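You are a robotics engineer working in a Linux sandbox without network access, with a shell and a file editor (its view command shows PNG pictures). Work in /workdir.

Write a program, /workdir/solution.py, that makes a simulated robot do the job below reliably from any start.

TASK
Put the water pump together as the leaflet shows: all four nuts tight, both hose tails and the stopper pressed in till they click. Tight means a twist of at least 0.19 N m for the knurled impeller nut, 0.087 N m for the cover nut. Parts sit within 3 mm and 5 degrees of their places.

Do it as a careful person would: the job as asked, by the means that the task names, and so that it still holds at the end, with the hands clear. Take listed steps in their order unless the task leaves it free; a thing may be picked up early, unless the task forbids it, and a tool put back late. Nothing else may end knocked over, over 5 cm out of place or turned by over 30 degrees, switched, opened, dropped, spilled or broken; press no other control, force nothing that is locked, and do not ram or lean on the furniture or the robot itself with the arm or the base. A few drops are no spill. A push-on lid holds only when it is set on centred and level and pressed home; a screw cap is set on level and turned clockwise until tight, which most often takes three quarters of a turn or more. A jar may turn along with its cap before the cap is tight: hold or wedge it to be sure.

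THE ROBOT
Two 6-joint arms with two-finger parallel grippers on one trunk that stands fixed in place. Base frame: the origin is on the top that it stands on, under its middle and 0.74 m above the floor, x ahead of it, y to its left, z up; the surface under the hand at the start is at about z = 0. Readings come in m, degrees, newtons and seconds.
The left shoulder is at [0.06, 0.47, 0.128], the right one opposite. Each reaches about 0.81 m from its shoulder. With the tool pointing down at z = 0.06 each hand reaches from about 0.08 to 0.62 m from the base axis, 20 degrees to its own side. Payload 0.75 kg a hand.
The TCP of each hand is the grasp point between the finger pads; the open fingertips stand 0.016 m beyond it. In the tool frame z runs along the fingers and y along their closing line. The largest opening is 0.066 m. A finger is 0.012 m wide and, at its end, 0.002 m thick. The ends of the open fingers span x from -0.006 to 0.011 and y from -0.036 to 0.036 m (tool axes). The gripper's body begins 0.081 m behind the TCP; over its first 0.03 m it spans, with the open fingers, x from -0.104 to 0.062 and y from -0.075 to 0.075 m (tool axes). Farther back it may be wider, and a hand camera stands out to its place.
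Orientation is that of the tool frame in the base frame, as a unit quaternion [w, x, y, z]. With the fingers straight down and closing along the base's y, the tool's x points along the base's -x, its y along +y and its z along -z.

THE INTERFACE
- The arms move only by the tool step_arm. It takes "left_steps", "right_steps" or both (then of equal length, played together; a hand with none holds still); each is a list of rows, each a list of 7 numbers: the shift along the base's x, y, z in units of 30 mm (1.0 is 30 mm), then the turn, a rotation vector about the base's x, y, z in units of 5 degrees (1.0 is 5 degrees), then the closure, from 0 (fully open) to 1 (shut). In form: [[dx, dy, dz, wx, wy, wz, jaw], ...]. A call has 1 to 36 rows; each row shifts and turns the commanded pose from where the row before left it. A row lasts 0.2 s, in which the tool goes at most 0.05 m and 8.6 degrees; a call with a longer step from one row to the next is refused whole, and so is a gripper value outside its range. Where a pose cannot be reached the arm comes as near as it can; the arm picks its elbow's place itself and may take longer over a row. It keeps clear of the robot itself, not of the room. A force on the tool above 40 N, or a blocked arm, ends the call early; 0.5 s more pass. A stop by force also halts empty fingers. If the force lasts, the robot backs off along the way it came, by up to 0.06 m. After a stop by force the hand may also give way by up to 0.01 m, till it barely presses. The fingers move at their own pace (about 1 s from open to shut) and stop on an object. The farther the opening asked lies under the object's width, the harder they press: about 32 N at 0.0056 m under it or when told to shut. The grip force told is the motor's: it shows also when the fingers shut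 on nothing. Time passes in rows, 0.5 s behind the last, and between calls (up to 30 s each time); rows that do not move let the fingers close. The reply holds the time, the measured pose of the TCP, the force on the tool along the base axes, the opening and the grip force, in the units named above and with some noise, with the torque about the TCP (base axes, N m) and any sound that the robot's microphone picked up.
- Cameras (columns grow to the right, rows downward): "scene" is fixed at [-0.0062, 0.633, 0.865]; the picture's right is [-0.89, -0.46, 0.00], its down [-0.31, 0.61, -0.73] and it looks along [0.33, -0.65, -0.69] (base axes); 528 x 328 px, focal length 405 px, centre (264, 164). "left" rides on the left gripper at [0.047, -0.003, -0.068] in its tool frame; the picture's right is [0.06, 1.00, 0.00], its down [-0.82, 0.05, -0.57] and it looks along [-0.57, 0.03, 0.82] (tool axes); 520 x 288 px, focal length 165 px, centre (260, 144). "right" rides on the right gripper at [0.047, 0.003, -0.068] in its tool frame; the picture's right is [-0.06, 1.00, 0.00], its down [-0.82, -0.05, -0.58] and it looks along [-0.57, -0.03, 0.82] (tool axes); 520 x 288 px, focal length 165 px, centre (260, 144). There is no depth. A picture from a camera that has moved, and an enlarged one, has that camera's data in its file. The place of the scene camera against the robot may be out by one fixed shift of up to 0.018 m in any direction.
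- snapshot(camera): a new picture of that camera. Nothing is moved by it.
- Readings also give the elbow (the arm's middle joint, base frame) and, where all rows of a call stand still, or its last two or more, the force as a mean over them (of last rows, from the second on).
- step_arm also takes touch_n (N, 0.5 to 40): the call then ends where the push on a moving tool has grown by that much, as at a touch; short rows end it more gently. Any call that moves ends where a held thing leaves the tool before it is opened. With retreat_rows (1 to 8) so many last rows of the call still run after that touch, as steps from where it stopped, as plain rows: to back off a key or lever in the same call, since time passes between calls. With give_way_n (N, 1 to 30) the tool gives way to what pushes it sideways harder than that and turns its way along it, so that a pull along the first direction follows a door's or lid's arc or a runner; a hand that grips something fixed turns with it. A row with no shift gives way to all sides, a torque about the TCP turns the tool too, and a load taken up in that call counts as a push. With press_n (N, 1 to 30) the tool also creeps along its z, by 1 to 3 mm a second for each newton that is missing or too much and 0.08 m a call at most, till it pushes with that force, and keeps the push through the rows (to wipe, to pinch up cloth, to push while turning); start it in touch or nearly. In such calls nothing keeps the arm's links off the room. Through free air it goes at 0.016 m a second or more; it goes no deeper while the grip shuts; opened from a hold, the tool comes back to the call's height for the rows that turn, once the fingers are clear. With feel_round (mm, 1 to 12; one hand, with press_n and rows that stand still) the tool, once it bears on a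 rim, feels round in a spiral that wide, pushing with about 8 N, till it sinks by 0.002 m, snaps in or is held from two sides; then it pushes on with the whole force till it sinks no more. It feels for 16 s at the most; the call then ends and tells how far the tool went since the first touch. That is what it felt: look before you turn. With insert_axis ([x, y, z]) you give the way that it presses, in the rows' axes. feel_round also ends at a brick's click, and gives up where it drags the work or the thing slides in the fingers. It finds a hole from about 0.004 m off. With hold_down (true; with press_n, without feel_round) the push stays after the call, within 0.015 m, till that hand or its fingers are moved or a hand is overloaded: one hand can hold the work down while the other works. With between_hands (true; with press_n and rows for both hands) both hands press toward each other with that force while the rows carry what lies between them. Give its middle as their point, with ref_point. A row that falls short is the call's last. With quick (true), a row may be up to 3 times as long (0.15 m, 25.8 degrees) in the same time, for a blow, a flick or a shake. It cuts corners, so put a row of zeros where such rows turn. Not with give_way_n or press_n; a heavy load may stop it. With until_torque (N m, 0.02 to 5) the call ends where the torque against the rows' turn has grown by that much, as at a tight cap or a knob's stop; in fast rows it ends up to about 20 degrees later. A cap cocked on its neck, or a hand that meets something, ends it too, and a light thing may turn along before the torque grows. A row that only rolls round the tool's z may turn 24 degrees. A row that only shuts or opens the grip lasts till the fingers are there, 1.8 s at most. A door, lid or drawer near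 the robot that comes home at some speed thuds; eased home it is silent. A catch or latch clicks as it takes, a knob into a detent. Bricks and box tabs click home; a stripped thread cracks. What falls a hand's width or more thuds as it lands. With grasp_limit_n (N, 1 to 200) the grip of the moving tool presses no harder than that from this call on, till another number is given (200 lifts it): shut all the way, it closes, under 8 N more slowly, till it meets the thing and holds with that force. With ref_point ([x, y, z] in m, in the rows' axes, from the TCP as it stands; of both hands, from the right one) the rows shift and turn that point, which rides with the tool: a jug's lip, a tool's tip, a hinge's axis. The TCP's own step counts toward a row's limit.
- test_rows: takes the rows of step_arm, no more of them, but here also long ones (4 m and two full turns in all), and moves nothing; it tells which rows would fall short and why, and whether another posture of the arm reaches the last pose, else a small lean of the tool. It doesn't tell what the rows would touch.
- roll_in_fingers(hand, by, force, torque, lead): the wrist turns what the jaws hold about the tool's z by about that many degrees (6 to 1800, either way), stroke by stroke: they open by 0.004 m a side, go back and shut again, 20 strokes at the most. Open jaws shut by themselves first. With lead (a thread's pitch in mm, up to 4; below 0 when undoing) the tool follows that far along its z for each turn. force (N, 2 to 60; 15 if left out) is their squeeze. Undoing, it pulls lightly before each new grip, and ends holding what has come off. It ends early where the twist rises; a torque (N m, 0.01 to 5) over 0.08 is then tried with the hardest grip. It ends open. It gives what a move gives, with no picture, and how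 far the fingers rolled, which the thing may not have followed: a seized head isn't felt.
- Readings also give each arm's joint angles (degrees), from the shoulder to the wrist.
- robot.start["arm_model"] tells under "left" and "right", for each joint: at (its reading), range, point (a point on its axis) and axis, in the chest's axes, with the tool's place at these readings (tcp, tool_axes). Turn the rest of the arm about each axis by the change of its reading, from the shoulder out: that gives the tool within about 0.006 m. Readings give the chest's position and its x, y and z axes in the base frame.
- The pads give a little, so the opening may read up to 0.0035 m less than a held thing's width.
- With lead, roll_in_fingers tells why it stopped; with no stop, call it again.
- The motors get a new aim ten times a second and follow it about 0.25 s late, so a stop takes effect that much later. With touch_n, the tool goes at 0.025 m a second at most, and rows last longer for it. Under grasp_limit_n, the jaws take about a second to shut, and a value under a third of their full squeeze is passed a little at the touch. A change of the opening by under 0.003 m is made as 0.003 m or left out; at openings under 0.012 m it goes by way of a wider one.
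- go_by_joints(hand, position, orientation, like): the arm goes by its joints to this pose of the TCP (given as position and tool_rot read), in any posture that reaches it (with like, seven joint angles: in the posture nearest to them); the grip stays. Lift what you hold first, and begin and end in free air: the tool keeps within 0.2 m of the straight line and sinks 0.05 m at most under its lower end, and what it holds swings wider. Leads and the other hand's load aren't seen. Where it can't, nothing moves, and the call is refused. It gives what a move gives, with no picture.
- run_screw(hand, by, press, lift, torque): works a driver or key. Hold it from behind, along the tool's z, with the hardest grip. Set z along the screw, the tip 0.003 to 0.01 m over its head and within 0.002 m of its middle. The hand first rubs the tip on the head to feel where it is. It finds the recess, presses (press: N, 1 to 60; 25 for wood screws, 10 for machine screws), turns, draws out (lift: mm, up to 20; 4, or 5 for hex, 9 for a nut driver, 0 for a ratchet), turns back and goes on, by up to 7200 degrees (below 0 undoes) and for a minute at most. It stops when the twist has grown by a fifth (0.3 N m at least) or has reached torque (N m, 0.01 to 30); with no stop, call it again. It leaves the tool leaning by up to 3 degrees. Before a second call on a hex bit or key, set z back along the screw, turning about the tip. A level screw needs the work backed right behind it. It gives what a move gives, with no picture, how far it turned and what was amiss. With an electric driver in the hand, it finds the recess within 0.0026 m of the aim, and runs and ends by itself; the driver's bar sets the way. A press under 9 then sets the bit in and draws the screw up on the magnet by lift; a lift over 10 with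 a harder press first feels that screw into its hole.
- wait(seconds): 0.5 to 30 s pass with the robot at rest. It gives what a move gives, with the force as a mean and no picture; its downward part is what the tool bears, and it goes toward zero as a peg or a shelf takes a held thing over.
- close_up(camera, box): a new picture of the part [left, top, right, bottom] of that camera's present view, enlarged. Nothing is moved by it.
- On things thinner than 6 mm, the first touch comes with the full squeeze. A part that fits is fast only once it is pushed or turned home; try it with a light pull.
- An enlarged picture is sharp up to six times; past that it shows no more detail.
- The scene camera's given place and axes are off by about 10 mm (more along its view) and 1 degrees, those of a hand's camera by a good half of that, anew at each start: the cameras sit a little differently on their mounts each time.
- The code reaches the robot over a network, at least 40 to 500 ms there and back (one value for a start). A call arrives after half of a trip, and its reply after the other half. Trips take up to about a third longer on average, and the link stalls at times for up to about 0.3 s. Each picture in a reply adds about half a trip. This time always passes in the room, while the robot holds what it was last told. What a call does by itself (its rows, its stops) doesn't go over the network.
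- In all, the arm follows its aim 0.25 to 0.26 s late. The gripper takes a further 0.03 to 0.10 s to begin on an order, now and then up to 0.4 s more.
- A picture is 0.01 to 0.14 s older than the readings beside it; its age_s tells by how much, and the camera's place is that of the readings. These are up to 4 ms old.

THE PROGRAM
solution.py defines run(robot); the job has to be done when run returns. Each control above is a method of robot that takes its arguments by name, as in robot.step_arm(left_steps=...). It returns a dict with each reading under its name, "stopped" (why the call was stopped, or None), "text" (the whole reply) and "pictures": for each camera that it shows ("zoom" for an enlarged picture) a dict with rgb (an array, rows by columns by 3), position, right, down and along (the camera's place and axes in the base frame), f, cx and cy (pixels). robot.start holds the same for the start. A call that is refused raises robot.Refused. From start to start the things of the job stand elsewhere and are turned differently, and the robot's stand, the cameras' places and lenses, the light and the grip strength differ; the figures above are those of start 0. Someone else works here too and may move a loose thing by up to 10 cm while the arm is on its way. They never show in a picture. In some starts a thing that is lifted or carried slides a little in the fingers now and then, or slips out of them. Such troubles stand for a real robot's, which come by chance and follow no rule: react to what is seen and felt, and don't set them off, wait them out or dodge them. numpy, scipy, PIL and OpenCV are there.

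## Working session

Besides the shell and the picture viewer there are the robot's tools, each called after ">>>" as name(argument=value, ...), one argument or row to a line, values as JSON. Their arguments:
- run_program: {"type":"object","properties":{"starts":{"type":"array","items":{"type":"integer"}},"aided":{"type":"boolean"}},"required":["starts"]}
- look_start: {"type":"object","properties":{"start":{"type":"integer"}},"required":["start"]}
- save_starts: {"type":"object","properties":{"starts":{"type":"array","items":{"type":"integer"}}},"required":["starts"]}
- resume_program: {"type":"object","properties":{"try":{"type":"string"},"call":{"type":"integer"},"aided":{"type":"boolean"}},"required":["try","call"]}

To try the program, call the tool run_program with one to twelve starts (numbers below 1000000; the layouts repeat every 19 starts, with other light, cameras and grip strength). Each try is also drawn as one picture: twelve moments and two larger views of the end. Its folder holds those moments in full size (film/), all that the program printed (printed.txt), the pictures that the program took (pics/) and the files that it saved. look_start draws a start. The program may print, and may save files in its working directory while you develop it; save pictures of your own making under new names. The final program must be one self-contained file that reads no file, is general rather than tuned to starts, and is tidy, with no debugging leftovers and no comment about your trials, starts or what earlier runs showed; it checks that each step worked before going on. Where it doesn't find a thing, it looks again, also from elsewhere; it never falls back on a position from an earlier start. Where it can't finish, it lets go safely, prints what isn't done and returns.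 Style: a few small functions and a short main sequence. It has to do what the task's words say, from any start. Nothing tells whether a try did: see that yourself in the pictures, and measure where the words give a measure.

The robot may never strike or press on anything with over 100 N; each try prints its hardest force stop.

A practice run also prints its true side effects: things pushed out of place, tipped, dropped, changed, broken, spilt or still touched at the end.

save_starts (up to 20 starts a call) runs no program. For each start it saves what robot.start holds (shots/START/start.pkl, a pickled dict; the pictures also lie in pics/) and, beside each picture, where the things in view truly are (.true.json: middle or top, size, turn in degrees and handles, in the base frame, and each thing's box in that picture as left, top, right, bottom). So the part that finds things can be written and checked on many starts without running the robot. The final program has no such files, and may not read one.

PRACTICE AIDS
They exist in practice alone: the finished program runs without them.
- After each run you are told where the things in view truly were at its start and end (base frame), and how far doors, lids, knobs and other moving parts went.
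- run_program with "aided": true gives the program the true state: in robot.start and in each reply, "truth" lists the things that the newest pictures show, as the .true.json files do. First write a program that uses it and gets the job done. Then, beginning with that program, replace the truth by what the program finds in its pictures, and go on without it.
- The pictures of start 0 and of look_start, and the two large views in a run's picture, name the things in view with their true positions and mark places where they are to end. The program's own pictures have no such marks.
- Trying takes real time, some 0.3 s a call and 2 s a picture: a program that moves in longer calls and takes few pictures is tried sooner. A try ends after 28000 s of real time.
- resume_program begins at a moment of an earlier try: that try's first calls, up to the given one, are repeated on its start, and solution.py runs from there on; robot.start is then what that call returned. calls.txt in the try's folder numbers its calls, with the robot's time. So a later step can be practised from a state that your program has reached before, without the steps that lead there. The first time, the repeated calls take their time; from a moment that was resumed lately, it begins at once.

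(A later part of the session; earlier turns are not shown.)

```bash
cd /workdir && cat src/f_look*
```

```text
# ---------------------------------------------------------------- getting one's bearings

def viewpoints(bench, arm, point, distance, leans=range(-30, 46, 15)):
    """Free poses of the hand from which its camera sees the point clear of the fingers."""
    turn, lean, roll = np.array(list(product(range(-60, 61, 30), leans, range(-135, 136, 45)))).T
    T = leaning(bearing(point - arm.shoulder) + turn, lean, roll)
    T[:, :3, 3] = point - carry(T, [arm.lens[:3, 3]])[:, 0] - distance * (T[:, :3, :3] @ [-0.29, 0, 0.957])
    return T[(joint_room(arm.joints(T)) > 12) & (bench.room(arm, T, FULL_OPENING, load=True) > 0.02)]


def take_view(bench, point, distance, whim=0.0, slant=0, axis=UP, arms=None):
    """Brings a camera to where it sees the point past all else, at about this slant to the axis; with whim, from a chance side."""
    arms = arms or sorted(bench.arms, key=lambda arm: norm(arm.shoulder - point) + whim * RNG.normal() / 20)
    for farther, arm in product((0, 0.03, 0.07), arms):
        poses = viewpoints(bench, arm, point, distance + farther)
        if len(poses):
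            sight = (poses @ arm.lens)[:, :3, 3] - point
            free = bench.clearance((point + sight[:, None] * np.linspace(0.3, 0.9, 8)[:, None]).reshape(-1, 3))
            cost = np.abs(angle(sight, axis) - slant) / 10 + np.abs(arm.joints(poses) - arm.q).sum(1) / 150 + whim * RNG.normal(size=len(poses))
            bench.go(arm, poses[np.argmin(cost - 200 * free.reshape(len(poses), -1).min(1).clip(max=0.03))])
            if arm.width < 0.06 and not arm.held:
                arm.open(FULL_OPENING)
            return arm
    raise Failed("there is no place to look from")


def look_down(bench, point, radius, distance, **how):
    """A picture of the ball round a point, from above."""
    return take_view(bench, point, distance, **how).view(point, radius)


def look(bench, arm, thing, T=None, margin=0.008):
    """A close-up of a thing, with all that may hide it as screens."""
    T = thing.T if T is None else T
    view = arm.view(carry(T, thing.shape.middle), thing.shape.radius + margin)
    view.screens = [s for s in bench.solids([thing]) if norm(s[1][:3, 3] - T[:3, 3]) < 0.2]
    if arm.held and arm.held is not thing:
        view.screens.append((arm.held.shape, arm.hand @ arm.hold))
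    return view


def patches(view, mask, height):
    """The connected patches of a mask, the largest first: (area in square mm, place on that level, mask)."""
    mask = cv2.morphologyEx(mask.astype(np.uint8), cv2.MORPH_OPEN, np.ones((3, 3)))
    count, labels, stats, centres = cv2.connectedComponentsWithStats(cv2.morphologyEx(mask, cv2.MORPH_CLOSE, np.ones((5, 5))))
    places = view.on_plane(centres, height)
    areas = stats[:, 4] * (carry(inv(view.T), places)[:, 2] / view.f / MM) ** 2
    return [(areas[i], places[i], labels == i) for i in np.argsort(-areas) if i > 0 and areas[i] > 40]


def sight_motor(view, T, turns):
    """Seeks the motor widely round pose T; gives its pose and the share of its edges that were found."""
    reach = view.f * 0.06 / norm(T[:3, 3] - view.T[:3, 3])
    fits = [fit([view], MOTOR, start, doubt(10, 15, 6, 6), reaches=(16, 10, 6, 4, 3))
            for start in scan(view, MOTOR, np.array([rise(h) @ T @ spin(a) for a in turns for h in (-0.02, 0, 0.02)]), reach)[:12]]
    return max(fits, key=itemgetter(1))


def fit_trims(bench):
    """Fits both arms' trims, and the motor's place on the board, to all sightings of the motor; stray ones count little."""
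    spread = np.r_[np.tile([2.5] * 5 + [3, 3, 3, 1.5, 1.5, 3, 6, 6, 6], 2), 50, 50, 10]

    def motor(x):
        return nudge(bench.motor.T, [x[28], x[29], 0, 0, 0, x[30]])

    def misses(x):
        rows = [x / spread]
        for arm, trim in zip(bench.arms, (x[:14], x[14:28])):
            if arm.sightings:
                q, seen = map(np.array, zip(*arm.sightings))
                miss = gap(inv(motor(x)) @ arm.hands(q, trim) @ arm.lens @ seen, np.eye(4)) / np.repeat([0.3, 0.12], 3)
                rows.append((miss / (1 + (miss ** 2).sum(1, keepdims=True) / 20) ** 0.35).ravel())
        return np.concatenate(rows)
    x = least_squares(misses, np.r_[bench.arms[0].trim, bench.arms[1].trim, 0, 0, 0]).x
    bench.arms[0].trim, bench.arms[1].trim, bench.motor.T = x[:14], x[14:28], motor(x)


def find_motor(bench):
    """Looks at each large blue thing till one is the motor."""
    for y, arm in product((0, -0.15, 0.15, -0.3, 0.3), bench.arms):
        with suppress(Failed):
            view = look_down(bench, np.array([0.3, y, 0.1]), 1, 0.33, arms=[arm])
            for area, place, _ in patches(view, view.tints == BLUE, FLANGE_TOP):
                if area > 2500 and 0.1 < place[0] < 0.55 and abs(place[1]) < 0.4:
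                    near = look_down(bench, place, 0.11, 0.25, arms=[arm])
                    T, share = sight_motor(near, pose(place), range(0, 120, 10))
                    if share > 0.55:
                        bench.motor.T = pose([*T[:2, 3], FLANGE_TOP]) @ spin(bearing(T[:2, 0]))
                        arm.sightings.append((near.q, inv(near.T) @ T))
                        return fit_trims(bench)
    raise Failed("the motor is not to be seen")


def calibrate(bench, arm):
    """Looks at the motor from several sides, and learns from that where the hand truly is."""
    motor, tried = bench.motor, []
    for _ in range(16):
        wide = len(arm.sightings) < 3
        poses = viewpoints(bench, arm, motor.middle, 0.22 if wide else 0.16, leans=(0, 20, 40))
        if tried:
            unlike = norm((arm.joints(poses)[:, None] - tried) * [2, 2, 2, 1, 1, 0.7], axis=2).min(1)
            bench.go(arm, poses[np.argsort(unlike)[int(len(poses) * RNG.uniform(0.85, 0.99))]])
        else:
            bench.go(arm, arm.nearest(poses))
        tried.append(arm.q)
        view = look(bench, arm, motor, margin=0.035 if wide else 0)
        T, share = sight_motor(view, motor.T, range(-16, 17, 8)) if wide else best_fit(
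            [view], MOTOR, motor.T, doubt(3, 3, 1, 1.5), tries=10, reaches=WIDE)
        if share > 0.55:
            arm.sightings.append((view.q, inv(view.T) @ T))
            fit_trims(bench)
        if len(arm.sightings) >= 8:
            return
    raise Failed(f"the {arm.side} camera does not find the motor")


def find_leaflet(bench, views):
    """The box that the leaflet fills: it leans back from the nearest edge of the large white patch behind the motor."""
    points = np.zeros((0, 3))
    for view in views:
        ground = carry(inv(bench.site), view.on_plane(view.grid(1), BOARD_TOP).reshape(-1, 3)).reshape(*view.tints.shape, 3)
        light = view.tone.mean(2) > 1.08 * np.median(view.tone.mean(2)[view.tints <= WOOD])
        behind = (np.abs(ground[..., 0] - 0.3) < 0.2) & (np.abs(ground[..., 1]) < 0.45)
        for area, _, mask in patches(view, (view.tints == GREY) & light & behind, BOARD_TOP):
            if area > 6000:
                points = np.r_[points, ground[mask]]
    if not len(points):
        raise Failed("the leaflet is not to be seen")
    near = np.percentile(points[:, 0], 0.2)
    sides = np.percentile(points[points[:, 0] < near + 0.025, 1], [0, 100])
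    return bench.site @ pose([near, sides.mean(), BOARD_TOP], [0, 24, 0]), (0.1, 0, 0.15), (0.1, np.ptp(sides) / 2 + 0.01, 0.16)


def get_bearings(bench, attempt):
    """Learns the hands' true poses, and finds the motor, the way it faces and the leaflet."""
    for arm in bench.arms:
        bench.travel(arm, np.array([np.copysign(25 + 8 * attempt, arm.shoulder[1]), -8, 102, 0, 78, 0]))
        arm.trim, arm.sightings = np.zeros(14), []
        arm.learn_lens()
    find_motor(bench)
    for arm in bench.arms:
        calibrate(bench, arm)
    views = [look_down(bench, bench.motor.T[:3, 3] + [0.07, 0, -0.05], 1, 0.33, arms=[arm]) for arm in bench.arms[::-1]]
    for view in views:
        view.screens = bench.solids()
    bench.motor.T = max(bench.motor.T @ spin(np.arange(0, 360, 120)),
                        key=lambda T: sum(fit([view], MOTOR_FOOT, T, doubt(3, 2, 0.5, 1), reaches=(6, 4, 3))[1] for view in views))
    bench.site = pose(bench.motor.T[:3, 3] * [1, 1, 0]) @ spin((bearing(bench.motor.T[:2, 0]) + 45) % 90 - 45)
    views += [look_down(bench, carry(bench.site, [0.13, y, 0.06]), 1, 0.3, slant=25) for y in (0.27, -0.27)]
    bench.leaflet = find_leaflet(bench, views)


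# ---------------------------------------------------------------- finding the parts

LIKELY, SURE = 0.36, 0.5     # picture scores
Blob = namedtuple("Blob", "area place mask tints")


def open_ground(bench, view, margin=0.003):
    """The pixels at which the camera sees the ground past the fingers and all known things."""
    px = view.grid(4)
    free = view.shows(view.on_plane(px.reshape(-1, 2), 0.02))
    for height in (0.005, 0.014, 0.022, 0.03, 0.045, 0.06, 0.08, 0.1, 0.13):
        free[free] = bench.clearance(view.on_plane(px.reshape(-1, 2)[free], height)) > margin
    return cv2.resize(free.reshape(px.shape[:2]).astype(np.uint8), view.size, interpolation=cv2.INTER_NEAREST) > 0


def blobs(view, free, level=0.02):
    """The patches that have a sharp outline, as stains in the wood have not, and are no label on the loose cover."""
    spans = [(cv2.dilate(view.tone, np.ones((n, n))) - cv2.erode(view.tone, np.ones((n, n)))).max(2) for n in (4, 11)]
    found = []
    for tints in ([GREY], [BLUE], [RED], [*range(RED + 1, len(TINTS))]):
        for area, place, mask in patches(view, np.isin(view.tints, tints) & free, level):
            border = cv2.morphologyEx(mask.astype(np.uint8), cv2.MORPH_GRADIENT, np.ones((3, 3))) > 0
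            near, far = spans[0][border], spans[1][border]
            step, contrast, sharpness = np.percentile([near, far, near / (far + 1)], 80, axis=1)
            label = level < FLANGE_TOP and np.mean(view.tints[border & ~mask] == BLUE) > 0.5
            if step > 18 and (sharpness > 0.5 or contrast > 80) and not label:
                found.append(Blob(area, place, mask, tints))
    return sorted(found, key=lambda blob: -blob.area)


def suspects(bench, view, blob):
    """The loose parts that may be this blob, by its colour and size."""
    tint = np.bincount(view.tints[blob.mask]).argmax()
    return [t for t in bench.things if not t.mounted and 0.04 < blob.area / (np.pi * (t.shape.radius / MM) ** 2) < 1.6
            and max(PAINTS[paint][tint] for paint in t.shape.paint if paint != "any") >= 0.6]


def supports(thing, view, place, lying):
    """What the thing may rest on where it shows at this place: the height of its lowest point, and how that tips it."""
    radius, around = thing.shape.radius, ray(np.arange(0, 360, 10))
    x, y = np.clip(view.pixels(place + around * (radius + 0.008)), 0, view.size - 1).astype(int).T
    board, wood = (view.tints[y, x] == tint for tint in (BOARD, WOOD))
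    floors = [floor for floor, seen in ((BOARD_TOP, board), (0, wood)) if seen.sum() > 2] or [BOARD_TOP]
    slopes = [] if len(floors) < 2 else [18] if lying else [a for a in (11, 22, 35, 50) if a * radius < 1.3]
    edge = ray(bearing(around[wood].sum(0) - around[board].sum(0)) + 90)
    tips = [0 * UP] + [a * way for a in (10, 22, 40) for way in around[::6] if thing.fallen and not lying]
    if place[2] > FLANGE_TOP:
        return list(product(PUMP_LEVELS[:2 + (radius > 0.025)], tips))
    return [*product(floors, tips), *[(0, a * edge) for a in slopes]] + [(2 * BOARD_TOP, 0 * UP)] * (thing.shape is GASKET or thing.fallen)


def resting_poses(thing, view, place):
    """The ways in which the thing may rest so that its middle shows where the place does."""
    shape, poses = thing.shape, []
    for tilt in (0, 90, 180) if thing.fallen and thing.period <= 15 else thing.tilts:
        yaws = range(0, 360, 10) if tilt == 90 or shape is COVER else [0]
        for yaw, roll, (floor, tip) in product(yaws, shape.rolls[::2] if tilt == 90 else shape.rolls, supports(thing, view, place, tilt == 90)):
            T = pose(turn=tip) @ spin(yaw) @ pose(turn=[0, tilt, 0]) @ spin(roll) @ pose(-shape.middle)
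            poses.append(pose(view.on_plane(view.pixels(place), floor - carry(T, shape.fixed[0])[:, 2].min())) @ T)
    return np.array(poses)


def rate(view, thing, resting, start, mask=None):
    """Fits the thing to the picture; gives its score and pose. One of the wrong size would seem to float or sink."""
    shape = thing.shape
    T, share = fit([view], shape, start, doubt(3, 2, 5, 8), reaches=(9, 6, 4, 3))
    if thing.period > 15:
        turns = np.arange(0, 120, 3) if shape is GASKET else np.arange(-9, 10, 3)
        T = max(T @ spin(turns), key=lambda T: view.match(shape, T, 3)[3].mean())
        T, share = fit([view], shape, T, doubt(3, 2, 5, 8), reaches=(6, 4, 3))
    paint, covered = likeness(view, shape, T, mask)
    shown, afloat = view.shows(carry(T, shape.fixed[0])).mean(), carry(T - resting, shape.middle)[2]
    overturned = np.abs(angle(T[:3, 2], UP) - thing.tilts).min() > 55
    return share * paint * shown * covered ** 0.5 * 0.85 ** overturned / (1 + (afloat / 0.007) ** 4), T, resting


def recognise(view, thing, blob):
    """How well the thing explains the blob, and at which pose."""
    reach = view.f * (0.006 + 0.35 * thing.shape.radius) / norm(blob.place - view.T[:3, 3])
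    poses = scan(view, thing.shape, scan(view, thing.shape, resting_poses(thing, view, blob.place), reach)[:60], reach / 3)
    best = max((rate(view, thing, T, T, blob.mask) for T in poses[:12]), key=itemgetter(0))
    for _ in range(25):
        if 0.2 < best[0] < 0.6:
            start = nudge(best[1], RNG.normal(size=6) * doubt(1.5, 1, 5, 5))
            best = max(best, rate(view, thing, best[2], start, blob.mask), key=itemgetter(0))
    return best[:2]


def examine(bench, blob, whim):
    """Takes a close look at the whole of a blob; gives score and pose for each shape that it may well be."""
    radius, slant = 0, 30 * (whim > 1 or any(thing.fallen and not thing.mounted for thing in bench.things))
    for _ in range(3):
        radius, first = max(radius, 0.025 + np.sqrt(blob.area) * 0.55 * MM), blob
        view = look_down(bench, blob.place, radius, 0.13 + radius, whim=whim, slant=slant)
        close = norm(view.on_plane(view.grid(1), 0.02) - blob.place, axis=2) < radius / 2
        blob = next((b for b in blobs(view, open_ground(bench, view)) if b.tints == first.tints and close[b.mask].any()), None)
        if blob is None:
            return {}
        if not (blob.mask[[6, -7]].any() or blob.mask[:, [6, -7]].any() or blob.area > 3 * first.area):
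            break
    view.screens = [s for s in bench.solids() if norm(s[1][:3, 3] - blob.place) < 0.2]
    find = {shape: recognise(view, t, blob) for shape, t in {t.shape: t for t in suspects(bench, view, blob)}.items()}
    return {shape: result for shape, result in find.items() if result[0] > max(0.25, 0.8 * best_score(find))}


def best_score(find):
    return max((score for score, _ in find.values()), default=0)


def assign(wanted, finds):
    """Shares the finds out among the wanted parts so that they fit best as a whole."""
    scores = np.array([[find.get(thing.shape, [0])[0] for find in finds] for thing in wanted])
    for thing in wanted:
        thing.score, thing.T = 0, None
    for i, j in zip(*linear_sum_assignment(scores * (scores > LIKELY), maximize=True)):
        if scores[i, j] > LIKELY:
            wanted[i].score, wanted[i].T = finds[j][wanted[i].shape]


def note_board(bench, view, free):
    """Adds the picture's board and wood to those seen before, and fits the board's rectangle to them."""
    px = view.grid(6).reshape(-1, 2)
    x, y = px.astype(int).T
    points, tints = view.on_plane(px, BOARD_TOP), view.tints[y, x]
    keep = free[y, x] & (tints <= WOOD) & (angle(view.T[:3, 3] - points, UP) < 50)
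    bench.ground = np.r_[bench.ground, np.c_[carry(inv(bench.site), points)[:, :2], 1 - 2 * tints][keep]]
    low, high = np.full(2, -1.0), np.full(2, 1.0)
    for axis in (0, 1, 0, 1):
        strip = bench.ground[(bench.ground[:, 1 - axis] > low[1 - axis]) & (bench.ground[:, 1 - axis] < high[1 - axis])]
        strip = strip[np.argsort(strip[:, axis])]
        total = np.cumsum(strip[:, 2])
        if (strip[:, 2] > 0).sum() < 300:
            return
        last = np.argmax(total - np.minimum.accumulate(total))
        low[axis], high[axis] = strip[[total[:last + 1].argmin(), last], axis]
    bench.board = bench.site, (*(low + high) / 2, 0), (*(high - low) / 2, BOARD_TOP)


def note_clutter(bench, views):
    """Fills what else lies on the board, such as the gasket's rest and the nut driver, with balls."""
    balls = []
    for view in views:
        px = view.grid(1)
        ground = view.on_plane(px.reshape(-1, 2), BOARD_TOP)
        inside = (np.abs(carry(inv(bench.site), ground) - bench.board[1]) < np.array(bench.board[2]) - [0.008, 0.008, -1]).all(1)
        inside &= angle(view.T[:3, 3] - ground, UP) < 45
        mask = ~np.isin(view.tints, (BOARD, RED)) & inside.reshape(px.shape[:2]) & open_ground(bench, view, 0.002)
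        depth = cv2.distanceTransform(np.pad(mask.astype(np.uint8), 1), cv2.DIST_L2, 5)[1:-1, 1:-1]
        for pixel, size in zip(*[a[(depth > 3) & (depth > cv2.dilate(depth, np.ones((5, 5))) - 0.3)] for a in (px, depth)]):
            radius = min(size * carry(inv(view.T), view.on_plane(pixel, 0.02))[2] / view.f, 0.017)
            ball = np.r_[view.on_plane(pixel, BOARD_TOP + max(radius, 0.01)), radius]
            if radius > 0.003 and norm(np.reshape(balls, (-1, 4)) - ball, axis=1).min(initial=1) > 0.7 * radius:
                balls.append(ball)
    balls = np.reshape(balls, (-1, 4))
    bench.balls = balls[bench.clearance(balls[:, :3], [t for t in bench.things if t.shape is GASKET]) > balls[:, 3] + 0.006]


def tiles(bench, places, whim):
    """Looks at these places of the table in their order, as many at a time as a picture shows."""
    while len(places := places[(bench.clearance(places + 0.01 * UP) > 0.004) & (places[:, 0] > 0)]):
        spot = places[norm(places - places[0], axis=1) < 0.11].mean(0)
        try:
            view = look_down(bench, spot if bench.clearance(spot[None] + 0.05 * UP) > 0.02 else places[0], 0.085, 0.21, whim=whim)
        except Failed:
            places = places[norm(places - places[0], axis=1) > 0.05]
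            continue
        free = open_ground(bench, view)
        note_board(bench, view, free)
        yield view, [blob for blob in blobs(view, free) if angle(view.T[:3, 3] - blob.place, UP) < 55 and suspects(bench, view, blob)]
        seen = np.pad(cv2.erode(np.pad(free.astype(np.uint8), 1), np.ones((21, 21)))[1:-1, 1:-1], 1)
        x, y = np.clip(view.pixels(places) + 1, 0, view.size + 1).astype(int).T
        places = places[1:][((seen[y, x] == 0) | (angle(view.T[:3, 3] - places, UP) > 50))[1:]]


def sweep(bench, wanted, near=None, whim=0.0):
    """Seeks the wanted parts round a place, or else all over the board and, if need be, beyond. Gives the pictures."""
    local = np.array(list(product(np.arange(-0.28, 0.3, 0.02), np.arange(-0.52, 0.53, 0.02), [BOARD_TOP])))
    places, views, finds, examined = carry(bench.site, local), [], [], np.zeros((0, 3))
    order = local @ [0.3, 1, 0] if near is None else norm((places - near)[:, :2], axis=1)
    inner = (np.abs(local[:, :2]) < [0.19, 0.41]).all(1)
    assign(wanted, finds)
    for zone, enough in [(inner, 1), (~inner, LIKELY)] if near is None else [(order < 0.15, SURE), (abs(order - 0.2) < 0.05, LIKELY)]:
        pictures = tiles(bench, places[zone][np.argsort(order[zone])], whim)
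        while min(thing.score for thing in wanted) < enough and (tile := next(pictures, None)):
            views.append(tile[0])
            for blob in tile[1]:
                if norm(examined - blob.place, axis=1).min(initial=1) > 0.015 and bench.clearance(blob.place[None]) > 0.003:
                    examined = np.r_[examined, [blob.place]]
                    with suppress(Failed):
                        finds.append(examine(bench, blob, whim))
                        if 0 < best_score(finds[-1]) < SURE:
                            finds[-1] = max(finds[-1], examine(bench, blob, whim + 2), key=best_score)
                    assign(wanted, finds)
    return views


def survey(bench, whim):
    """Finds all loose parts anew, and what else lies on the board."""
    loose, bench.balls = [thing for thing in bench.things if not thing.mounted], np.zeros((0, 4))
    note_clutter(bench, sweep(bench, loose, whim=whim))


def seek_on_pump(bench, thing, whim):
    """Looks whether a part that fell has come to lie on the pump, beside those that are mounted."""
    middle, thing.score = bench.motor.middle, LIKELY if whim else SURE
    view = look_down(bench, middle, 0.05 + thing.shape.radius, 0.2, whim=whim)
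    over_pump = norm(view.on_plane(view.grid(1), middle[2]) - middle, axis=2) < 0.06 + thing.shape.radius
    view.screens, taken = bench.solids([thing]), [middle] + [t.middle for t in bench.things if t.mounted]
    for blob in blobs(view, over_pump, middle[2]):
        if thing in suspects(bench, view, blob):
            score, T = recognise(view, thing, blob)
            apart = thing.shape.radius > 0.025 or norm((taken - carry(T, thing.shape.middle))[:, :2], axis=1).min() > 0.008
            if score > thing.score and apart and np.mean(bench.clearance(carry(T, thing.shape.fixed[0]), [thing]) > 0.003) > 0.4:
                thing.score, thing.T = score, T


def seek_on_studs(bench, gasket, whim):
    """Looks whether the gasket hangs from a stud, down the motor's side, where it hardly shows from above."""
    for hanging in bench.motor.T @ spin(bearing(STUDS.T)) @ pose([0.057, 0, -0.018], [0, 68, 0]):
        view = look(bench, take_view(bench, hanging[:3, 3], 0.18, whim, axis=hanging[:3, 2]), gasket, hanging, 0.03)
        starts = nudge(hanging, RNG.normal(size=(30, 6)) * doubt(4, 4, 6, 6))
        score, T, _ = max((rate(view, gasket, start, start) for start in starts), key=itemgetter(0))
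        if score > LIKELY:
            gasket.score, gasket.T = score, T
            return


def find_again(bench, thing, near):
    """Seeks a part that is not where it was, more than once and from other sides."""
    for whim in range(3):
        if thing.T is None and thing.fallen and (whim or norm((near - bench.motor.middle)[:2]) < 0.08):
            seek_on_pump(bench, thing, 2 * whim)
            if thing.T is None and thing.shape is GASKET:
                seek_on_studs(bench, thing, whim)
        if thing.T is None and not whim:
            sweep(bench, [thing], near)
        elif thing.T is None:
            survey(bench, whim)
    if thing.T is None:
        raise GiveUp(f"the {thing.name} is not to be found")
```

```bash
cd /workdir && cat dev/build.py dev/hang.py dev/tightcheck.py; ls dev; cat src/c_parts*
```

```text
# usage: build.py final | build.py dev [ck.pkl|-] [extra.py]
import sys,glob,base64,zlib,pickle
src=''.join(open(f).read() for f in sorted(glob.glob('/workdir/src/*.py')))
if sys.argv[1]=='dev':
    ck='None'
    if len(sys.argv)>2 and sys.argv[2]!='-':
        raw=open(sys.argv[2],'rb').read(); ck='pickle.loads(zlib.decompress(base64.b64decode(%r)))'%base64.b64encode(zlib.compress(raw)); print('resume at call',pickle.loads(raw)['n'])
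    src+=open('/workdir/dev/start0.py').read()+'\nCK=%s\n'%ck+open('/workdir/dev/harness.py').read()
    for f in sys.argv[3:]: src+=open(f).read() if f.endswith('.py') else f+'\n'
compile(src,'solution.py','exec'); open('/workdir/solution.py','w').write(src); print(len(src.splitlines()),'lines')
D.hang=None
_put_on=put_on
def put_on(b,arm,th):
    if th.shape is GASKET and D.hang is not None:
        k,D.hang=D.hang,None
        for i in range(3):
            T=pose(carry(b.motor.T,STUDS[(k+i)%3]/49*.068)-b.motor.T[:3,3])@th.place@rise(.06)@inv(arm.hold)
            if b.merit(arm,T[None],arm.width)[0]>-30:
                b.go(arm,T); arm.glide(rise(-.02)@T); arm.open(arm.width+.015); arm.glide(T); SUMMARY.append(f'H{(k+i)%3}'); LOG('HANG'); raise Failed('dropped')
    return _put_on(b,arm,th)
def _flats(r,b,arm,th):
    m=carry(th.place,th.shape.middle); c=[t for t in D.truth if t['name']=='cover nut' and norm(m-t['centre'])<.025]; T,s=D.view.rec['fits']['NUT']; D.view.rec['tag']='flats %.2f'%s
    return '%.2f seen %.0f true %.0f z %.4f tw %.2f creep %.1f %s'%(s,r%60,(c[0]['yaw']+30)%60 if c else np.nan,c[0]['centre'][2] if c else 0,arm.twist,creep(arm),gap(th.place,T)[:5])
wrap('see_flats',_flats)
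wrap('resists',lambda r,*a:str(r)); wrap('run_down',lambda r,*a:str(r),True); wrap('seek_on_studs',lambda r,b,g,*a:f'{g.score:.2f} '+('' if g.T is None else f'{gap(b.motor.T,g.T)[:3]} '+true_off(g,g.T)),True)
_run5=run
def run(robot):
    r=np.random.default_rng(int(robot.start['pictures']['scene']['rgb'].sum()))
    if r.random()<HANGS: D.hang=int(r.choice([0,1,1,2,2]))
    _run5(robot)
_tighten=tighten
def tighten(arm,nut,stroke):
    ok=_tighten(arm,nut,stroke)
    def yaw():
        m=carry(nut.place,nut.shape.middle); _view(arm,m,.02)
        c=[t for t in D.truth if t['name']==TN[nut.name.rstrip('123 ')] and norm(m-t['centre'])<.025]
        return c[0]['yaw'] if c else np.nan
    if ok:
        y0=yaw(); turned=stroke/2
        for k in range(3):
            arm.play(new_grip(arm,nut,turned),grasp_limit_n=200); s=f'{arm.twist*100:.0f}/{(y0-yaw()+90)%360-90:.0f}'
            for turned in range(5,31,5):
                tw=turn(arm,nut,arm.roll_rows(5),200); s+=f' {tw*100:.0f}/{(y0-yaw()+90)%360-90:.0f}'
                if creep(arm)>4 or tw>nut.thread.twist*3: break
            LOG('CHECK',nut.name,s)
        arm.play(arm.jaw_row(nut.width + PLAY) + arm.roll_rows(stroke / 2 - turned))
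    return ok
armerr.pkl
armfit.py
build.py
collect.py
common.py
cornertest.py
dbg.py
drop.py
e1.py
e2.py
e3.py
e4.py
e5.py
e6.py
endcheck.py
evalfind.py
fp.py
hang.py
harness.py
lagfit.py
lg.py
m1.py
m2.py
m3.py
m4.py
m5.py
m6.py
m7.py
m8.py
m9.py
meas_cover.py
meas_fing.py
meas_motor.py
meas_parts.py
mk.sh
mont.py
mpics.py
nutlog.py
off.py
ov
pics.py
plan2.py
plan3.py
plantest.py
plot.py
repfind.py
routetest.py
selfcol.py
showlog.py
smoke.py
solution_054_final.py
src_046
src_047
src_047b
src_048
src_049
src_050
src_053
src_054
src_056
src_old
start0.py
sub.py
taketest.py
tightcheck.py
tools.py
tr
truths.pkl
vis0.py
xlib.py

# ---------------------------------------------------------------- the things of the job

STUDS = ray(np.array([0, 120, 240])) * 49
BOARD_TOP, FLANGE_TOP, FULL_OPENING = 0.012, 0.137, 0.066
PUMP_LEVELS = FLANGE_TOP + np.array([1, 10.4, 31]) * MM     # the two flanges and the studs' tops

MOTOR = Shape((0, 0, 0, "0 -12 blue, 58 -12 blue, 58 0 blue, 0 0"),
              (0, 0, 0, "5 0 any ~, 5 34.6 metal, 4 34.6 metal ~, 4 46 metal ~, 3 47 metal, 0 47"),
              *[(x, y, 0, "3 0 metal ~, 3 29 metal ~, 2 30 metal, 0 30") for x, y, _ in STUDS])
MOTOR_BODY = Shape((0, 0, 0, "0 -125 any, 56 -125 any, 56 -12 any, 0 -12"))
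MOTOR_FOOT = Shape((0, 0, 4, "0 -125 black, 70 -125 black, 70 -113 black, 0 -113"))
RING = Shape((0, 0, 0, "5.35 0 black, 15 0 black, 15 4.8 black, 13.15 4.8 white, 13.15 9 white, 5.35 9 any, 5.35 0 ~"))
SEAL = Shape((0, 0, 0, "5.3 0 black, 12 0 black, 12 4.5 any, 11 5 any ~, 11 10.8 any ~, 12 10.8 metal, 12 14 pale,"
                       "5.3 14 black, 5.3 0 ~"))
IMPELLER = Shape((0, 0, 0, "5.15 0 brass, 23.65 0 brass, 28.5 0 brass ~, 28.5 8.5 brass, 23.65 8.5 brass, 11 8.5 brass,"
                           "11 14 brass, 5.15 14 any, 5.15 0 ~"))
KNURLED = Shape((0, 0, 0, "4.15 0 metal, 12.8 0 metal, 12.8 11 metal, 4.15 11 any, 4.15 0 ~"))
GASKET = Shape((0, 0, 0, "35.6 0 red, 58 0 red, 58 3 red, 35.6 3 red, 35.6 0 ~"),
               *[(x, y, 0, "3.5 3.01 any ~, 3.4 3.01") for x, y, _ in STUDS])
COVER = Shape((0, 0, 0, "0 0 blue, 58 0 blue, 58 7.4 blue, 34.4 7.4 blue, 34.4 50 blue, 0 50"),
              *[(0, y, 0, "13.5 50 blue, 13.5 67.8 blue, 9.25 67.8 any, 9.25 52 ~") for y in (17.45, -17.45)],
              (24, 0, 0, "7.05 50 blue, 7.05 67.8 blue, 4.1 67.8 any, 4.1 52 ~"),
              *[(x, y, 0, "3.35 7.41 any ~, 3.25 7.41") for x, y, _ in STUDS])
NUT = Shape((0, 0, 6, "0 0 metal, 5.12 0 metal, 5.12 18.3 metal, 0 18.3"), (0, 0, 0, "3.15 -0.01 any, 3.2 -0.01 ~"),
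            (0, 0, 0, "3.2 18.31 any ~, 3.15 18.31"))
STOPPER = Shape((0, 0, 0, "0 0 yellow, 2.85 0 yellow, 4.05 1.5 yellow ~, 4.05 15.9 yellow, 7 15.9 yellow, 7 30 yellow, 0 30"))
STRAINER = Shape((0, 0, 0, "0 28 black, 8.8 28 black ~, 8.8 0 metal, 12.5 0 metal, 12.5 28.9 metal, 9 32 pale, 0 32"))
BLACK_TAIL, ORANGE_TAIL = (
    Shape((0, 0, 0, f"0 0 {p}, 7.9 0 {p}, 9.15 1.5 {p} ~, 9.15 16"), (0, 0, 8, f"0 16 {p}, 12.5 16 {p}, 12.5 26.1 {p}, 0 26.1"),
          (0, 0, 0, f"8.5 26.1 {p}, 7.15 34 {p} ~, 8.5 34 {p}, 7.15 42 {p} ~, 8.5 42 {p}, 7 50 {p}, 4.8 50 any, 0 50"))
    for p in ("black", "orange"))


# A nut's pitch, the grip's height over its seat (mm), the longest stroke, the grip to run it down (N), its twist when tight (N m).
Thread = namedtuple("Thread", "pitch height stroke grip twist")


class Thing:
    """A part of the pump. Lengths are in mm, and heights run along its own axis."""
    T = None            # its pose, once that is known
    mounted = False     # whether it is on the pump
    score = 0           # how sure its picture was
    tilts = [0]         # how its axis may stand when it is laid down
    fallen = False      # after a mishap, it may lie any way up and on other things
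    period = 15         # turned by this angle, it is the same
    two_ended = False   # either end may be up
    reach = 0           # how far from its axis it is gripped
    force = 200         # the hardest grip (N)
    lean = 30           # how far the hand may lean from its axis to put it on
    gaze = 85           # how far the camera may then look up from its axis, and still see its base
    lever = 0.7         # up to which lever (m) a shoulder bears it with ease
    landmark = None     # what shows where its base is, if that is hidden
    bears_on = ()       # what it takes down to the seat with it
    bite = 2.5          # sunk this far, it is surely on
    let_go = 0          # the height over its seat at which the fingers open
    top = None          # the height of the face to press on, and the opening for that
    tight_fit = False   # it has to be pressed home
    push = 33           # the force (N, as read) at which pressing ends if nothing clicks
    thread = None       # if it is a nut
    slack = 2.0         # how far over its seat it may seem to stand in the end

    def __init__(self, name, shape, base=None, seat=(0, 0, 0), entry=0, width=0, heights=(), **facts):
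        """Its seat is a place on its base; at the entry height over that, it first meets its shaft, stud or socket."""
        self.name, self.shape, self.base, self.seat = name, shape, base, pose(np.multiply(seat, MM))
        self.entry, self.width, self.heights = entry, width * MM, heights
        vars(self).update(facts)
        self.spins = spin(np.arange(0, 360, self.period))

    @property
    def middle(self):
        return carry(self.T, self.shape.middle)

    @property
    def place(self):
        return self.base.T @ self.seat

    @property
    def height(self):
        return gap(self.place, self.T)[2]

    @property
    def on_its_head(self):
        return 90 not in self.tilts and angle(self.T[:3, 2], UP) > 125

    @property
    def perched(self):
        """Whether it has come to lie on top of a stud that should pass through it."""
        return self.period > 15 and carry(inv(self.place) @ self.T, STUDS * MM)[:, 2].max() > (self.entry - 1.5) * MM

    def lose(self):
        self.T, self.score, self.fallen = None, 0, True

    def symmetries(self):
        flip = rise(2 * self.shape.middle[2]) @ pose(turn=[180, 0, 0])
        return np.concatenate([self.spins, self.spins @ flip]) if self.two_ended else self.spins

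    def grips(self, slew=0):
        """Poses of the hand in the part's frame, and a cost for each. A deep grip is best; one by the ends is for need.

        With a slew, the fingers come at the part askew and straighten it as they shut."""
        turns, flips = (range(0, self.period, 15), (0, 180)) if self.reach else (range(0, self.period, 180), [0])
        leans = range(-135, 136, 15) if self.period <= 15 else range(-45, 46, 15)
        turn, lean, height, depth, flip = np.array(list(product(turns, leans, self.heights, (4, 2, 0), flips)), float).T
        place = pose(np.c_[0 * turn, 0 * turn + self.reach, height] * MM, [slew, 0, 0])
        grips = spin(turn) @ place @ leaning(0, lean, flip) @ rise(depth * MM)
        end_on = (lean == flip / 3 - 30) * (self.lean > 30)     # the camera would not see how a slender part is tipped
        cost = (4 - depth) / 2 + np.abs(height - self.heights[0]) / 3 + 2 * end_on
        if self.period > 15:
            return grips, cost
        shifts = np.array([(0, 0, 3), (0, 0, 1.5), (0, 0, 0), (3, 0, 1.5), (-3, 0, 1.5)]) * MM
        return np.r_[grips, pose(self.shape.middle, [90 + slew / 2, 0, 0]) @ pose(shifts)], np.r_[cost, 2, 3, 4, 7, 7]

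    def span(self, grips):
        """The part's width between the fingers in these grips."""
        return np.where(np.abs(grips[..., 2, 1]) > 0.7, 2 * self.shape.middle[2], self.width)


def pump_parts(motor):
    """The parts in the leaflet's order."""
    gasket = Thing("gasket", GASKET, motor, (0, 0, 0), 30, 22.4, [1.2], period=120, reach=46.8, force=15, let_go=25.5, slack=30)
    cover = Thing("cover", COVER, motor, (0, 0, 3), 27, 62, [57.5, 60], period=360, lever=0.445, bears_on=[gasket], top=(67.8, 10))
    return [Thing("ceramic ring", RING, motor, (0, 0, 0), 47, 30, [5.5, 7, 2], top=(9, 14)),
            Thing("shaft seal", SEAL, motor, (0, 0, 9), 38, 24, [7, 9], tilts=(0, 90), top=(14, 14), tight_fit=True),
            Thing("impeller", IMPELLER, motor, (0, 0, 23), 24, 57, [5.5, 7], top=(14, 13)),
            Thing("impeller nut", KNURLED, motor, (0, 0, 37), 10, 26, [6, 8], tilts=(0, 90), two_ended=True, bite=0.7, let_go=8,
                  thread=Thread(1.25, 5, 40, 16, 0.19), slack=1.6),
            gasket, cover,
            *[Thing(f"cover nut {i + 1}", NUT, motor, stud + 10.4 * UP, 19.6, 11.5, [11, 13], tilts=(90, 0), two_ended=True,
                    landmark=cover, lean=65, gaze=70, let_go=6, thread=Thread(1, 16, 48, 200, 0.087), slack=0.9)
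              for i, stud in enumerate(STUDS)],
            Thing("stopper", STOPPER, cover, (24, 0, 51.9), 15.9, 14, [23, 25], tilts=(90, 180), lean=65, let_go=5,
                  top=(30, 6), tight_fit=True, push=38),
            *[Thing(f"{colour} hose tail", shape, cover, (0, y, 51.8), 16, 26, [21], tilts=(90, 0), lean=65, let_go=5,
                    top=(26.1, 19.5), tight_fit=True, push=38)
              for colour, shape, y in (("black", BLACK_TAIL, 17.45), ("orange", ORANGE_TAIL, -17.45))],
            Thing("strainer", STRAINER, cover, (0, 17.45, 77.9), 24, 25, [21, 17], tilts=(0, 90), lean=65, gaze=70, top=(32, 8))]


def finger_edges(width):
    """The edges of both fingers that their own camera sees against the table."""
    lines = []
    for side in (-1, 1):
        y = width / MM / 2
        lines += [[(4.9 + 0.207 * d, side * (y + 1.75 + 0.438 * d), -d) for d in (1, 22)],
                  [(-4.9 - 0.355 * d, side * (y - 0.07 + 0.1 * d), -d) for d in (1, 22)],
                  [(x, side * y, 0) for x in (-4.2, 4.2)]]
    return Shape(lines=lines)


def finger_planes(width):
    """Each finger, a little enlarged, as the planes that bound it (inside is negative)."""
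    return [np.array([[0, 0, 1, -0.8 * MM], [1, 0, 0.21, -5.7 * MM], [-1, 0, 0.36, -5.7 * MM],
                      [0, -side, -0.1, width / 2 - 0.8 * MM], [0, side, 0.45, -width / 2 - 2.6 * MM]])
            for side in (-1, 1)]


def hand_points(width):
    """Points on the hand, each with the room (last column) that it needs round it."""
    fingers = [(x * (4.9 + (0.207 if x > 0 else 0.355) * d), side * (width / MM / 2 + y), -d, d / 12)
               for d in (0, 5, 10, 16, 23, 31, 40, 55, 75) for x in (-1, 0, 1) for side in (-1, 1)
               for y in (0.1 * d, 1.75 + 0.44 * d)]
    body = product((-38, 0, 30), (-75, -38, 0, 38, 75), (-97, -130), [10])
    bracket = [(x, y, z, 10) for x, z in ((-68, -106), (-97, -106), (-105, -120), (-112, -137), (-75, -155)) for y in (-25, 0, 25)]
    camera = product([60], (-22, 22), (-79, -105), [10])
    return np.array([*fingers, *body, *bracket, *camera, (0, 0, -180, 45)]) * MM
```

```bash
cd /workdir && cat dev/harness.py | cut -c1-260; cat dev/drop.py | cut -c1-240
```

```text
np.set_printoptions(precision=1,suppress=True,linewidth=200)
cv2.setNumThreads(1)
TN={'motor':'pump motor','ceramic ring':'ceramic seal ring','shaft seal':'sprung shaft seal','impeller':'brass impeller','impeller nut':'knurled impeller nut','gasket':'pump gasket','cover':'pump cover','cover nut':'cover nut','black hose tail':'black hose tai
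class D: n=0; t=0; depth=0; trace=[]; calls=[]; shots=[]; view=None; truth=[]; bench=None; stat={}; t0=time.time(); fails=[]; used=[]; sounds=[]
def LOG(*a): D.trace.append('%4d %s%s'%(D.n,' '*D.depth,' '.join(str(x) for x in a)))
class Abort(BaseException): pass
class Skip(Abort): pass
MAXCALLS,MAXREAL,MAXPART=3000,7000,700; D.n0=0
class Counted:
    def __init__(s,r,start): s.r=r; s.start=start; s.Refused=r.Refused
    def __getattr__(s,k):
        f=getattr(s.r,k)
        def call(**kw):
            if D.n>MAXCALLS or time.time()-D.t0>MAXREAL: raise Abort
            if D.n-D.n0>MAXPART: D.n0=D.n; raise Skip
            D.n+=1; out=f(**kw); D.t=out.get('t',D.t)
            if out.get('stopped'): LOG('STOP',k,out['stopped'])
            if k=='close_up': D.truth=out.get('truth') or []
            else:
                side='left' if 'left_steps' in kw or kw.get('hand')=='left' else 'right'
                D.calls.append((D.n,D.t,side,*[out[side+'_'+x] for x in('position','tool_rot','force','torque','width')]))
                ex=[l for l in out['text'].split('\n') if l.strip() and not l.startswith(('left_','right_','chest','t:','truth','left joints','right joints','stopped','stops so far'))]
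                if k=='go_by_joints': D.stat['anchor']=D.stat.get('anchor',0)+1
                if ex and k!='go_by_joints': LOG('TEXT',' / '.join(ex)[:200],'')
            return out
        return call
SHAPES={id(v):k for k,v in list(globals().items()) if isinstance(v,Shape)}
_view=Arm.view
def view_(s,*a):
    v=_view(s,*a); v.rec=dict(n=D.n,side=s.side,jpg=cv2.imencode('.jpg',v.rgb[...,::-1],[cv2.IMWRITE_JPEG_QUALITY,90])[1],f=v.f,cx=v.centre[0]+.5,cy=v.centre[1]+.5,T=v.T,q=v.q,hand=s.hand,fingers=v.fingers,fits={},truth=[{k:t[k] for k in('name','centre','yaw',
    D.shots.append(v.rec); D.view=v; return v
Arm.view=view_
_fit=fit
def fit(views,shape,*a,**k):
    T,s=_fit(views,shape,*a,**k); r=views[0].rec; nm=SHAPES.get(id(shape))
    if nm and s>=r['fits'].get(nm,(0,0))[1]: r['fits'][nm]=(T,s); r['screens']=[(SHAPES[id(x)],y) for x,y in views[0].screens]
    return T,s
def true_off(th,T):
    c=[t for t in D.truth if t['name']==TN[th.name.rstrip('123 ')]]
    if not c or th.name=='motor': return ''
    m=carry(T,th.shape.middle); t=min(c,key=lambda t:norm(m-t['centre'])); return 'true%s tilt %d/%d'%(np.round((t['centre']-m)*1e3).astype(int),t['tilt'],angle(T[:3,2],UP))
def show(x):
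    if isinstance(x,Thing): return x.name
    if isinstance(x,Arm): return x.side[0]
    if isinstance(x,Blob): return f'{x.place[:2]*1e3} {x.area:.0f} {x.tints[0]}'
    if isinstance(x,(float,np.floating)): return '%.3g'%x
    if isinstance(x,(int,bool,np.bool_)): return str(x)
    if isinstance(x,np.ndarray) and x.shape==(3,): return str(x*(1e3 if 0<np.abs(x).max()<.7 and x[2]!=0 else 1))
    return ''
def wrap(name,after=None,block=False,owner=None):
    f=getattr(owner,name) if owner else globals().get(name)
    if not f: return
    def g(*a,**k):
        head=name+' '+' '.join(filter(None,map(show,a))); D.stat[name]=D.stat.get(name,0)+1
        if block: LOG(head); D.depth+=1
        n0=len(D.calls)
        try: r=f(*a,**k)
        except Exception as e:
            if not hasattr(e,'seen'):
                e.seen=1; LOG('!!',name,repr(e)); D.fails.append(f'{D.n}:{name}')
                if not isinstance(e,(Failed,GiveUp)): LOG(traceback.format_exc()[-900:])
            raise
        finally: D.depth-=block
        D.used=D.calls[n0:]
        if after:
            t=after(r,*a)
            if t is not None: LOG('=' if block else head,t)
        return r
    setattr(owner,name,g) if owner else globals().update({name:g})
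def _sight(r,b,a,th,*x):
    D.view.rec['tag']=f'{th.name} {r[1]:.2f}'; return f'{r[1]:.2f} {gap(th.T,r[0])[:5]} {true_off(th,r[0])}'
def _seat(r,b,a,th,*x):
    s=max(f[1] for f in D.view.rec['fits'].values()); D.view.rec['tag']=f'seat {th.name} {s:.2f}'; return f'{s:.2f} {gap(th.place,th.T)[:5]} {true_off(th,th.T)}'
def _rec(r,v,th,blob):
    if r[0]<.3: return
    v.rec['tag']+=f' {th.name[:9]} {r[0]:.2f}'; return f'{r[0]:.2f} {carry(r[1],th.shape.middle)*1e3} {true_off(th,r[1])}'
def _plan(w,b,th,*x): return "NO WAY" if w is None else f"{w.arm.side} lean {angle((th.T@w.grip)[:3,2],-UP):.0f}/{angle(((th.place if w.spot is None else w.spot)@w.grip)[:3,2],-UP):.0f} tip {w.grip[:3,3]*1e3} open {w.opening*1e3:.0f}{' slew'*(not np.allclose(w
wrap('sight',_sight); wrap('see_on_seat',_seat); wrap('recognise',_rec); wrap('plan',_plan)
wrap('probe',lambda r,b,a,th,s:f'{r} {gap(th.place,a.hand@a.hold)[:5]-[0,0,th.entry,0,0]} F{a.force}')
wrap('arrive',lambda r,a,T,p=np.eye(4),*x:f'{gap(a.hand@p,T@p)[:3]} x{len(D.used)}',owner=Arm); wrap('shut',lambda r,a,*x:'%.1f'%(a.width*1e3),owner=Arm)
wrap('touch_down',lambda r,a,*x:' '.join('%.1f/%.0f'%(c[3][2]*1e3,c[5][2]) for c in D.used))
wrap('tighten',lambda r,a,*x:f'{r} '+' '.join('%d'%round(100*c[6][2]) for c in D.used)[-260:],True)
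wrap('press',lambda r,*x:f'{r} '+' '.join('%.1f/%.0f'%(c[3][2]*1e3,c[5][2]) for c in D.used[-14:]),True)
wrap('screw',lambda r,*x:f'{r} z '+' '.join('%.0f'%(c[3][2]*1e3) for c in D.used[::3]),True); wrap('stroke_plan',lambda r,*x:f'{r[0].side} lean {angle(r[1][:3,2],-UP):.0f} stroke {r[2]}'); wrap('press_plan',lambda r,*x:f'{r[0].side} lean {angle(r[1][:3,2],-UP)
wrap('get_bearings',lambda r,b,*x:f"motor {b.motor.T[:3,3]*1e3} yaw {bearing(b.motor.T[:2,0]):.1f} leaflet {carry(inv(b.site),b.leaflet[0][:3,3])*1e3} {b.leaflet[2][1]:.3f} trims {b.arms[0].trim} {b.arms[1].trim}",True)
wrap('note_clutter',lambda r,b,*x:f"balls {len(b.balls)} board {np.array(b.board[1])*1e3} {np.array(b.board[2])*1e3} scores {[round(float(t.score),2) for t in b.things]}")
for _n in 'pick put_on set_down secure sweep examine come_clear line_up release inspect calibrate seek_on_pump rake'.split(): wrap(_n,None,True)
for _n in 'locate check_hold find_again fetch turn take_view find_leaflet find_motor'.split(): wrap(_n)
wrap('travel',owner=Bench); wrap('line',owner=Arm); wrap('play',owner=Arm); wrap('learn_lens',owner=Arm)
def checkpoint(b,tag):
    A=[{k:(v.name if isinstance(v,Thing) else v) for k,v in vars(a).items() if k not in('robot','reply','other')} for a in b.arms]
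    st=dict(n=D.n,arms=A,things={t.name:{k:getattr(t,k) for k in('T','mounted','score')} for t in [b.motor,*b.things]},
            rest={k:v for k,v in vars(b).items() if k not in('arms','motor','things')},rng=RNG.bit_generator.state)
    st['rest']['ground']=st['rest']['ground'][::8].astype(np.float32)
    pickle.dump(st,open(f'ck_{tag}.pkl','wb')); LOG('CK',tag,'t',D.t,'real',int(time.time()-D.t0)); dump(False)
def restore(b,st):
    by={t.name:t for t in [b.motor,*b.things]}
    for k,v in st['things'].items(): vars(by[k]).update(v)
    for a,d in zip(b.arms,st['arms']): vars(a).update(d); a.held=by.get(a.held)
    vars(b).update(st['rest']); D.n=st['n']; RNG.bit_generator.state=st['rng']
def dump(all=True):
    open('trace.txt','w').write('\n'.join(D.trace)+'\n')
    if all:
        for i in range(0,len(D.shots),400): pickle.dump(D.shots[i:i+400],open(f'shots{i//400}.pkl','wb'))
        pickle.dump(D.calls,open('log.pkl','wb'))
_install,_bearings,_survey,_run=install,get_bearings,survey,run
SUMMARY=[]; SKIP=set(); UNTIL=99; D.skip=0
def get_bearings(b,*a):
    D.bench=b
    if CK: restore(b,CK); SKIP.update(t.name for t in b.things if t.mounted); D.skip=bool(b.board); D.n0=D.n
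    else: _bearings(b,*a); D.n0=D.n; checkpoint(b,'cal')
def survey(b,*a,**k):
    if not D.skip: _survey(b,*a,**k)
    D.skip=0
def install(b,th,*a):
    i=b.things.index(th)
    if th.name in SKIP or i>UNTIL: return
    D.n0=D.n; checkpoint(b,str(i)); LOG('####',th.name); D.stat.clear(); D.fails.clear()
    try: _install(b,th,*a)
    except (Skip,Failed,GiveUp):
        SUMMARY.append('SKIP'); LOG('SKIPPED')
        if i in(4,5) or b.bumps>5: raise Abort
        if i<3: SKIP.update(t.name for t in b.things[:4])
        if i==10: SKIP.add('strainer')
        th.fallen=False
        for arm in b.arms:
            with suppress(Failed): come_clear(b,arm)
    finally: SUMMARY.append(f"{i}:"+''.join(f"{c}{D.stat[k]}" for c,k in zip('kpPs',('pick','probe','press','screw')) if D.stat.get(k,0)>(c=='k'))+(f'!{len(D.fails)}'*bool(D.fails)))
def run(robot):
    try: _run(Counted(robot,START0 if CK else robot.start))
    except Abort: SUMMARY.append('ABORT')
    except Exception: LOG(traceback.format_exc()); print(traceback.format_exc()[-400:])
    print(' '.join(SUMMARY),'real',int(time.time()-D.t0)); LOG('SUMMARY',*SUMMARY); dump()
# lets parts fall on purpose, to try the recovery
DROP={}; D.rng=None
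_travel=Bench.travel
def travel_(b,arm,q):
    th=arm.held
    if th is None or not DROP.get(th.name): return _travel(b,arm,q)
    DROP[th.name]-=1; drive=arm.drive
    def cut(path,*a):
        k=int(np.clip(len(path)*D.rng.uniform(0.15,0.9),1,len(path))); drive(path[:k]); arm.open(arm.width+0.012)
        LOG('DROP',th.name,arm.hand[:3,3]*1e3); SUMMARY.append('D'); raise Failed('dropped')
    arm.drive=cut
    try: _travel(b,arm,q)
    finally: del arm.drive
Bench.travel=travel_
_run2=run
def run(robot):
    D.rng=np.random.default_rng(int(robot.start['pictures']['scene']['rgb'].sum()))
    if D.rng.random()<SHARE: DROP.update({t.name:int(D.rng.random()<EACH) for t in pump_parts(None)})
    _run2(robot)
FLIP=set(); _fetch=fetch
def fetch(b,th,whim):
    if th.name in FLIP:
        FLIP.remove(th.name); SUMMARY.append('F'); LOG('FLIP'); DROP[th.name]=0
        grips,cost=th.grips(); take=at_rest(b,th,th.T,grips,0.012)-cost[:,None]
        for T in free_spots(b,th):
            T=pose(carry(T,th.shape.middle)+[0,0,0.055])@spin(RNG.uniform(0,360))@pose(turn=[0,120,0])@pose(-th.shape.middle)
            there=at_rest(b,th,T,grips,0.012); m=take.max(2)+there.max(2)
            if m.max()>-30: break
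        if m.max()>-30:
            a,k=np.unravel_index(m.argmax(),m.shape); th.T=th.T@th.symmetries()[take[a,k].argmax()]
            arm=b.arms[a]; pick(b,th,Way(arm,grips[k],grips[k],th.span(grips[k])+0.012,None)); spot=T@th.symmetries()[there[a,k].argmax()]
            set_down(b,arm,spot@inv(arm.hold)); th.lose(); find_again(b,th,spot[:3,3])
    return _fetch(b,th,whim)
_run3=run
def run(robot):
    r=np.random.default_rng(int(robot.start['pictures']['scene']['rgb'].sum())+1)
    if r.random()<FLIPS: FLIP.update(['ceramic ring','shaft seal','impeller'])
    _run3(robot)
FLIPS=0
RAKE=set(); _fetch4=fetch
def fetch(b,th,whim):
    if th.name in RAKE:
        RAKE.remove(th.name); SUMMARY.append('R'); LOG('RAKE',th.middle*1e3); rake(b,th); raise Failed('raked')
    return _fetch4(b,th,whim)
_run4=run
def run(robot):
    r=np.random.default_rng(int(robot.start['pictures']['scene']['rgb'].sum())+2)
    if r.random()<RAKES: RAKE.update(t.name for t in pump_parts(None) if r.random()<.3 and t.shape.radius<.04)
    _run4(robot)
RAKES=0
```

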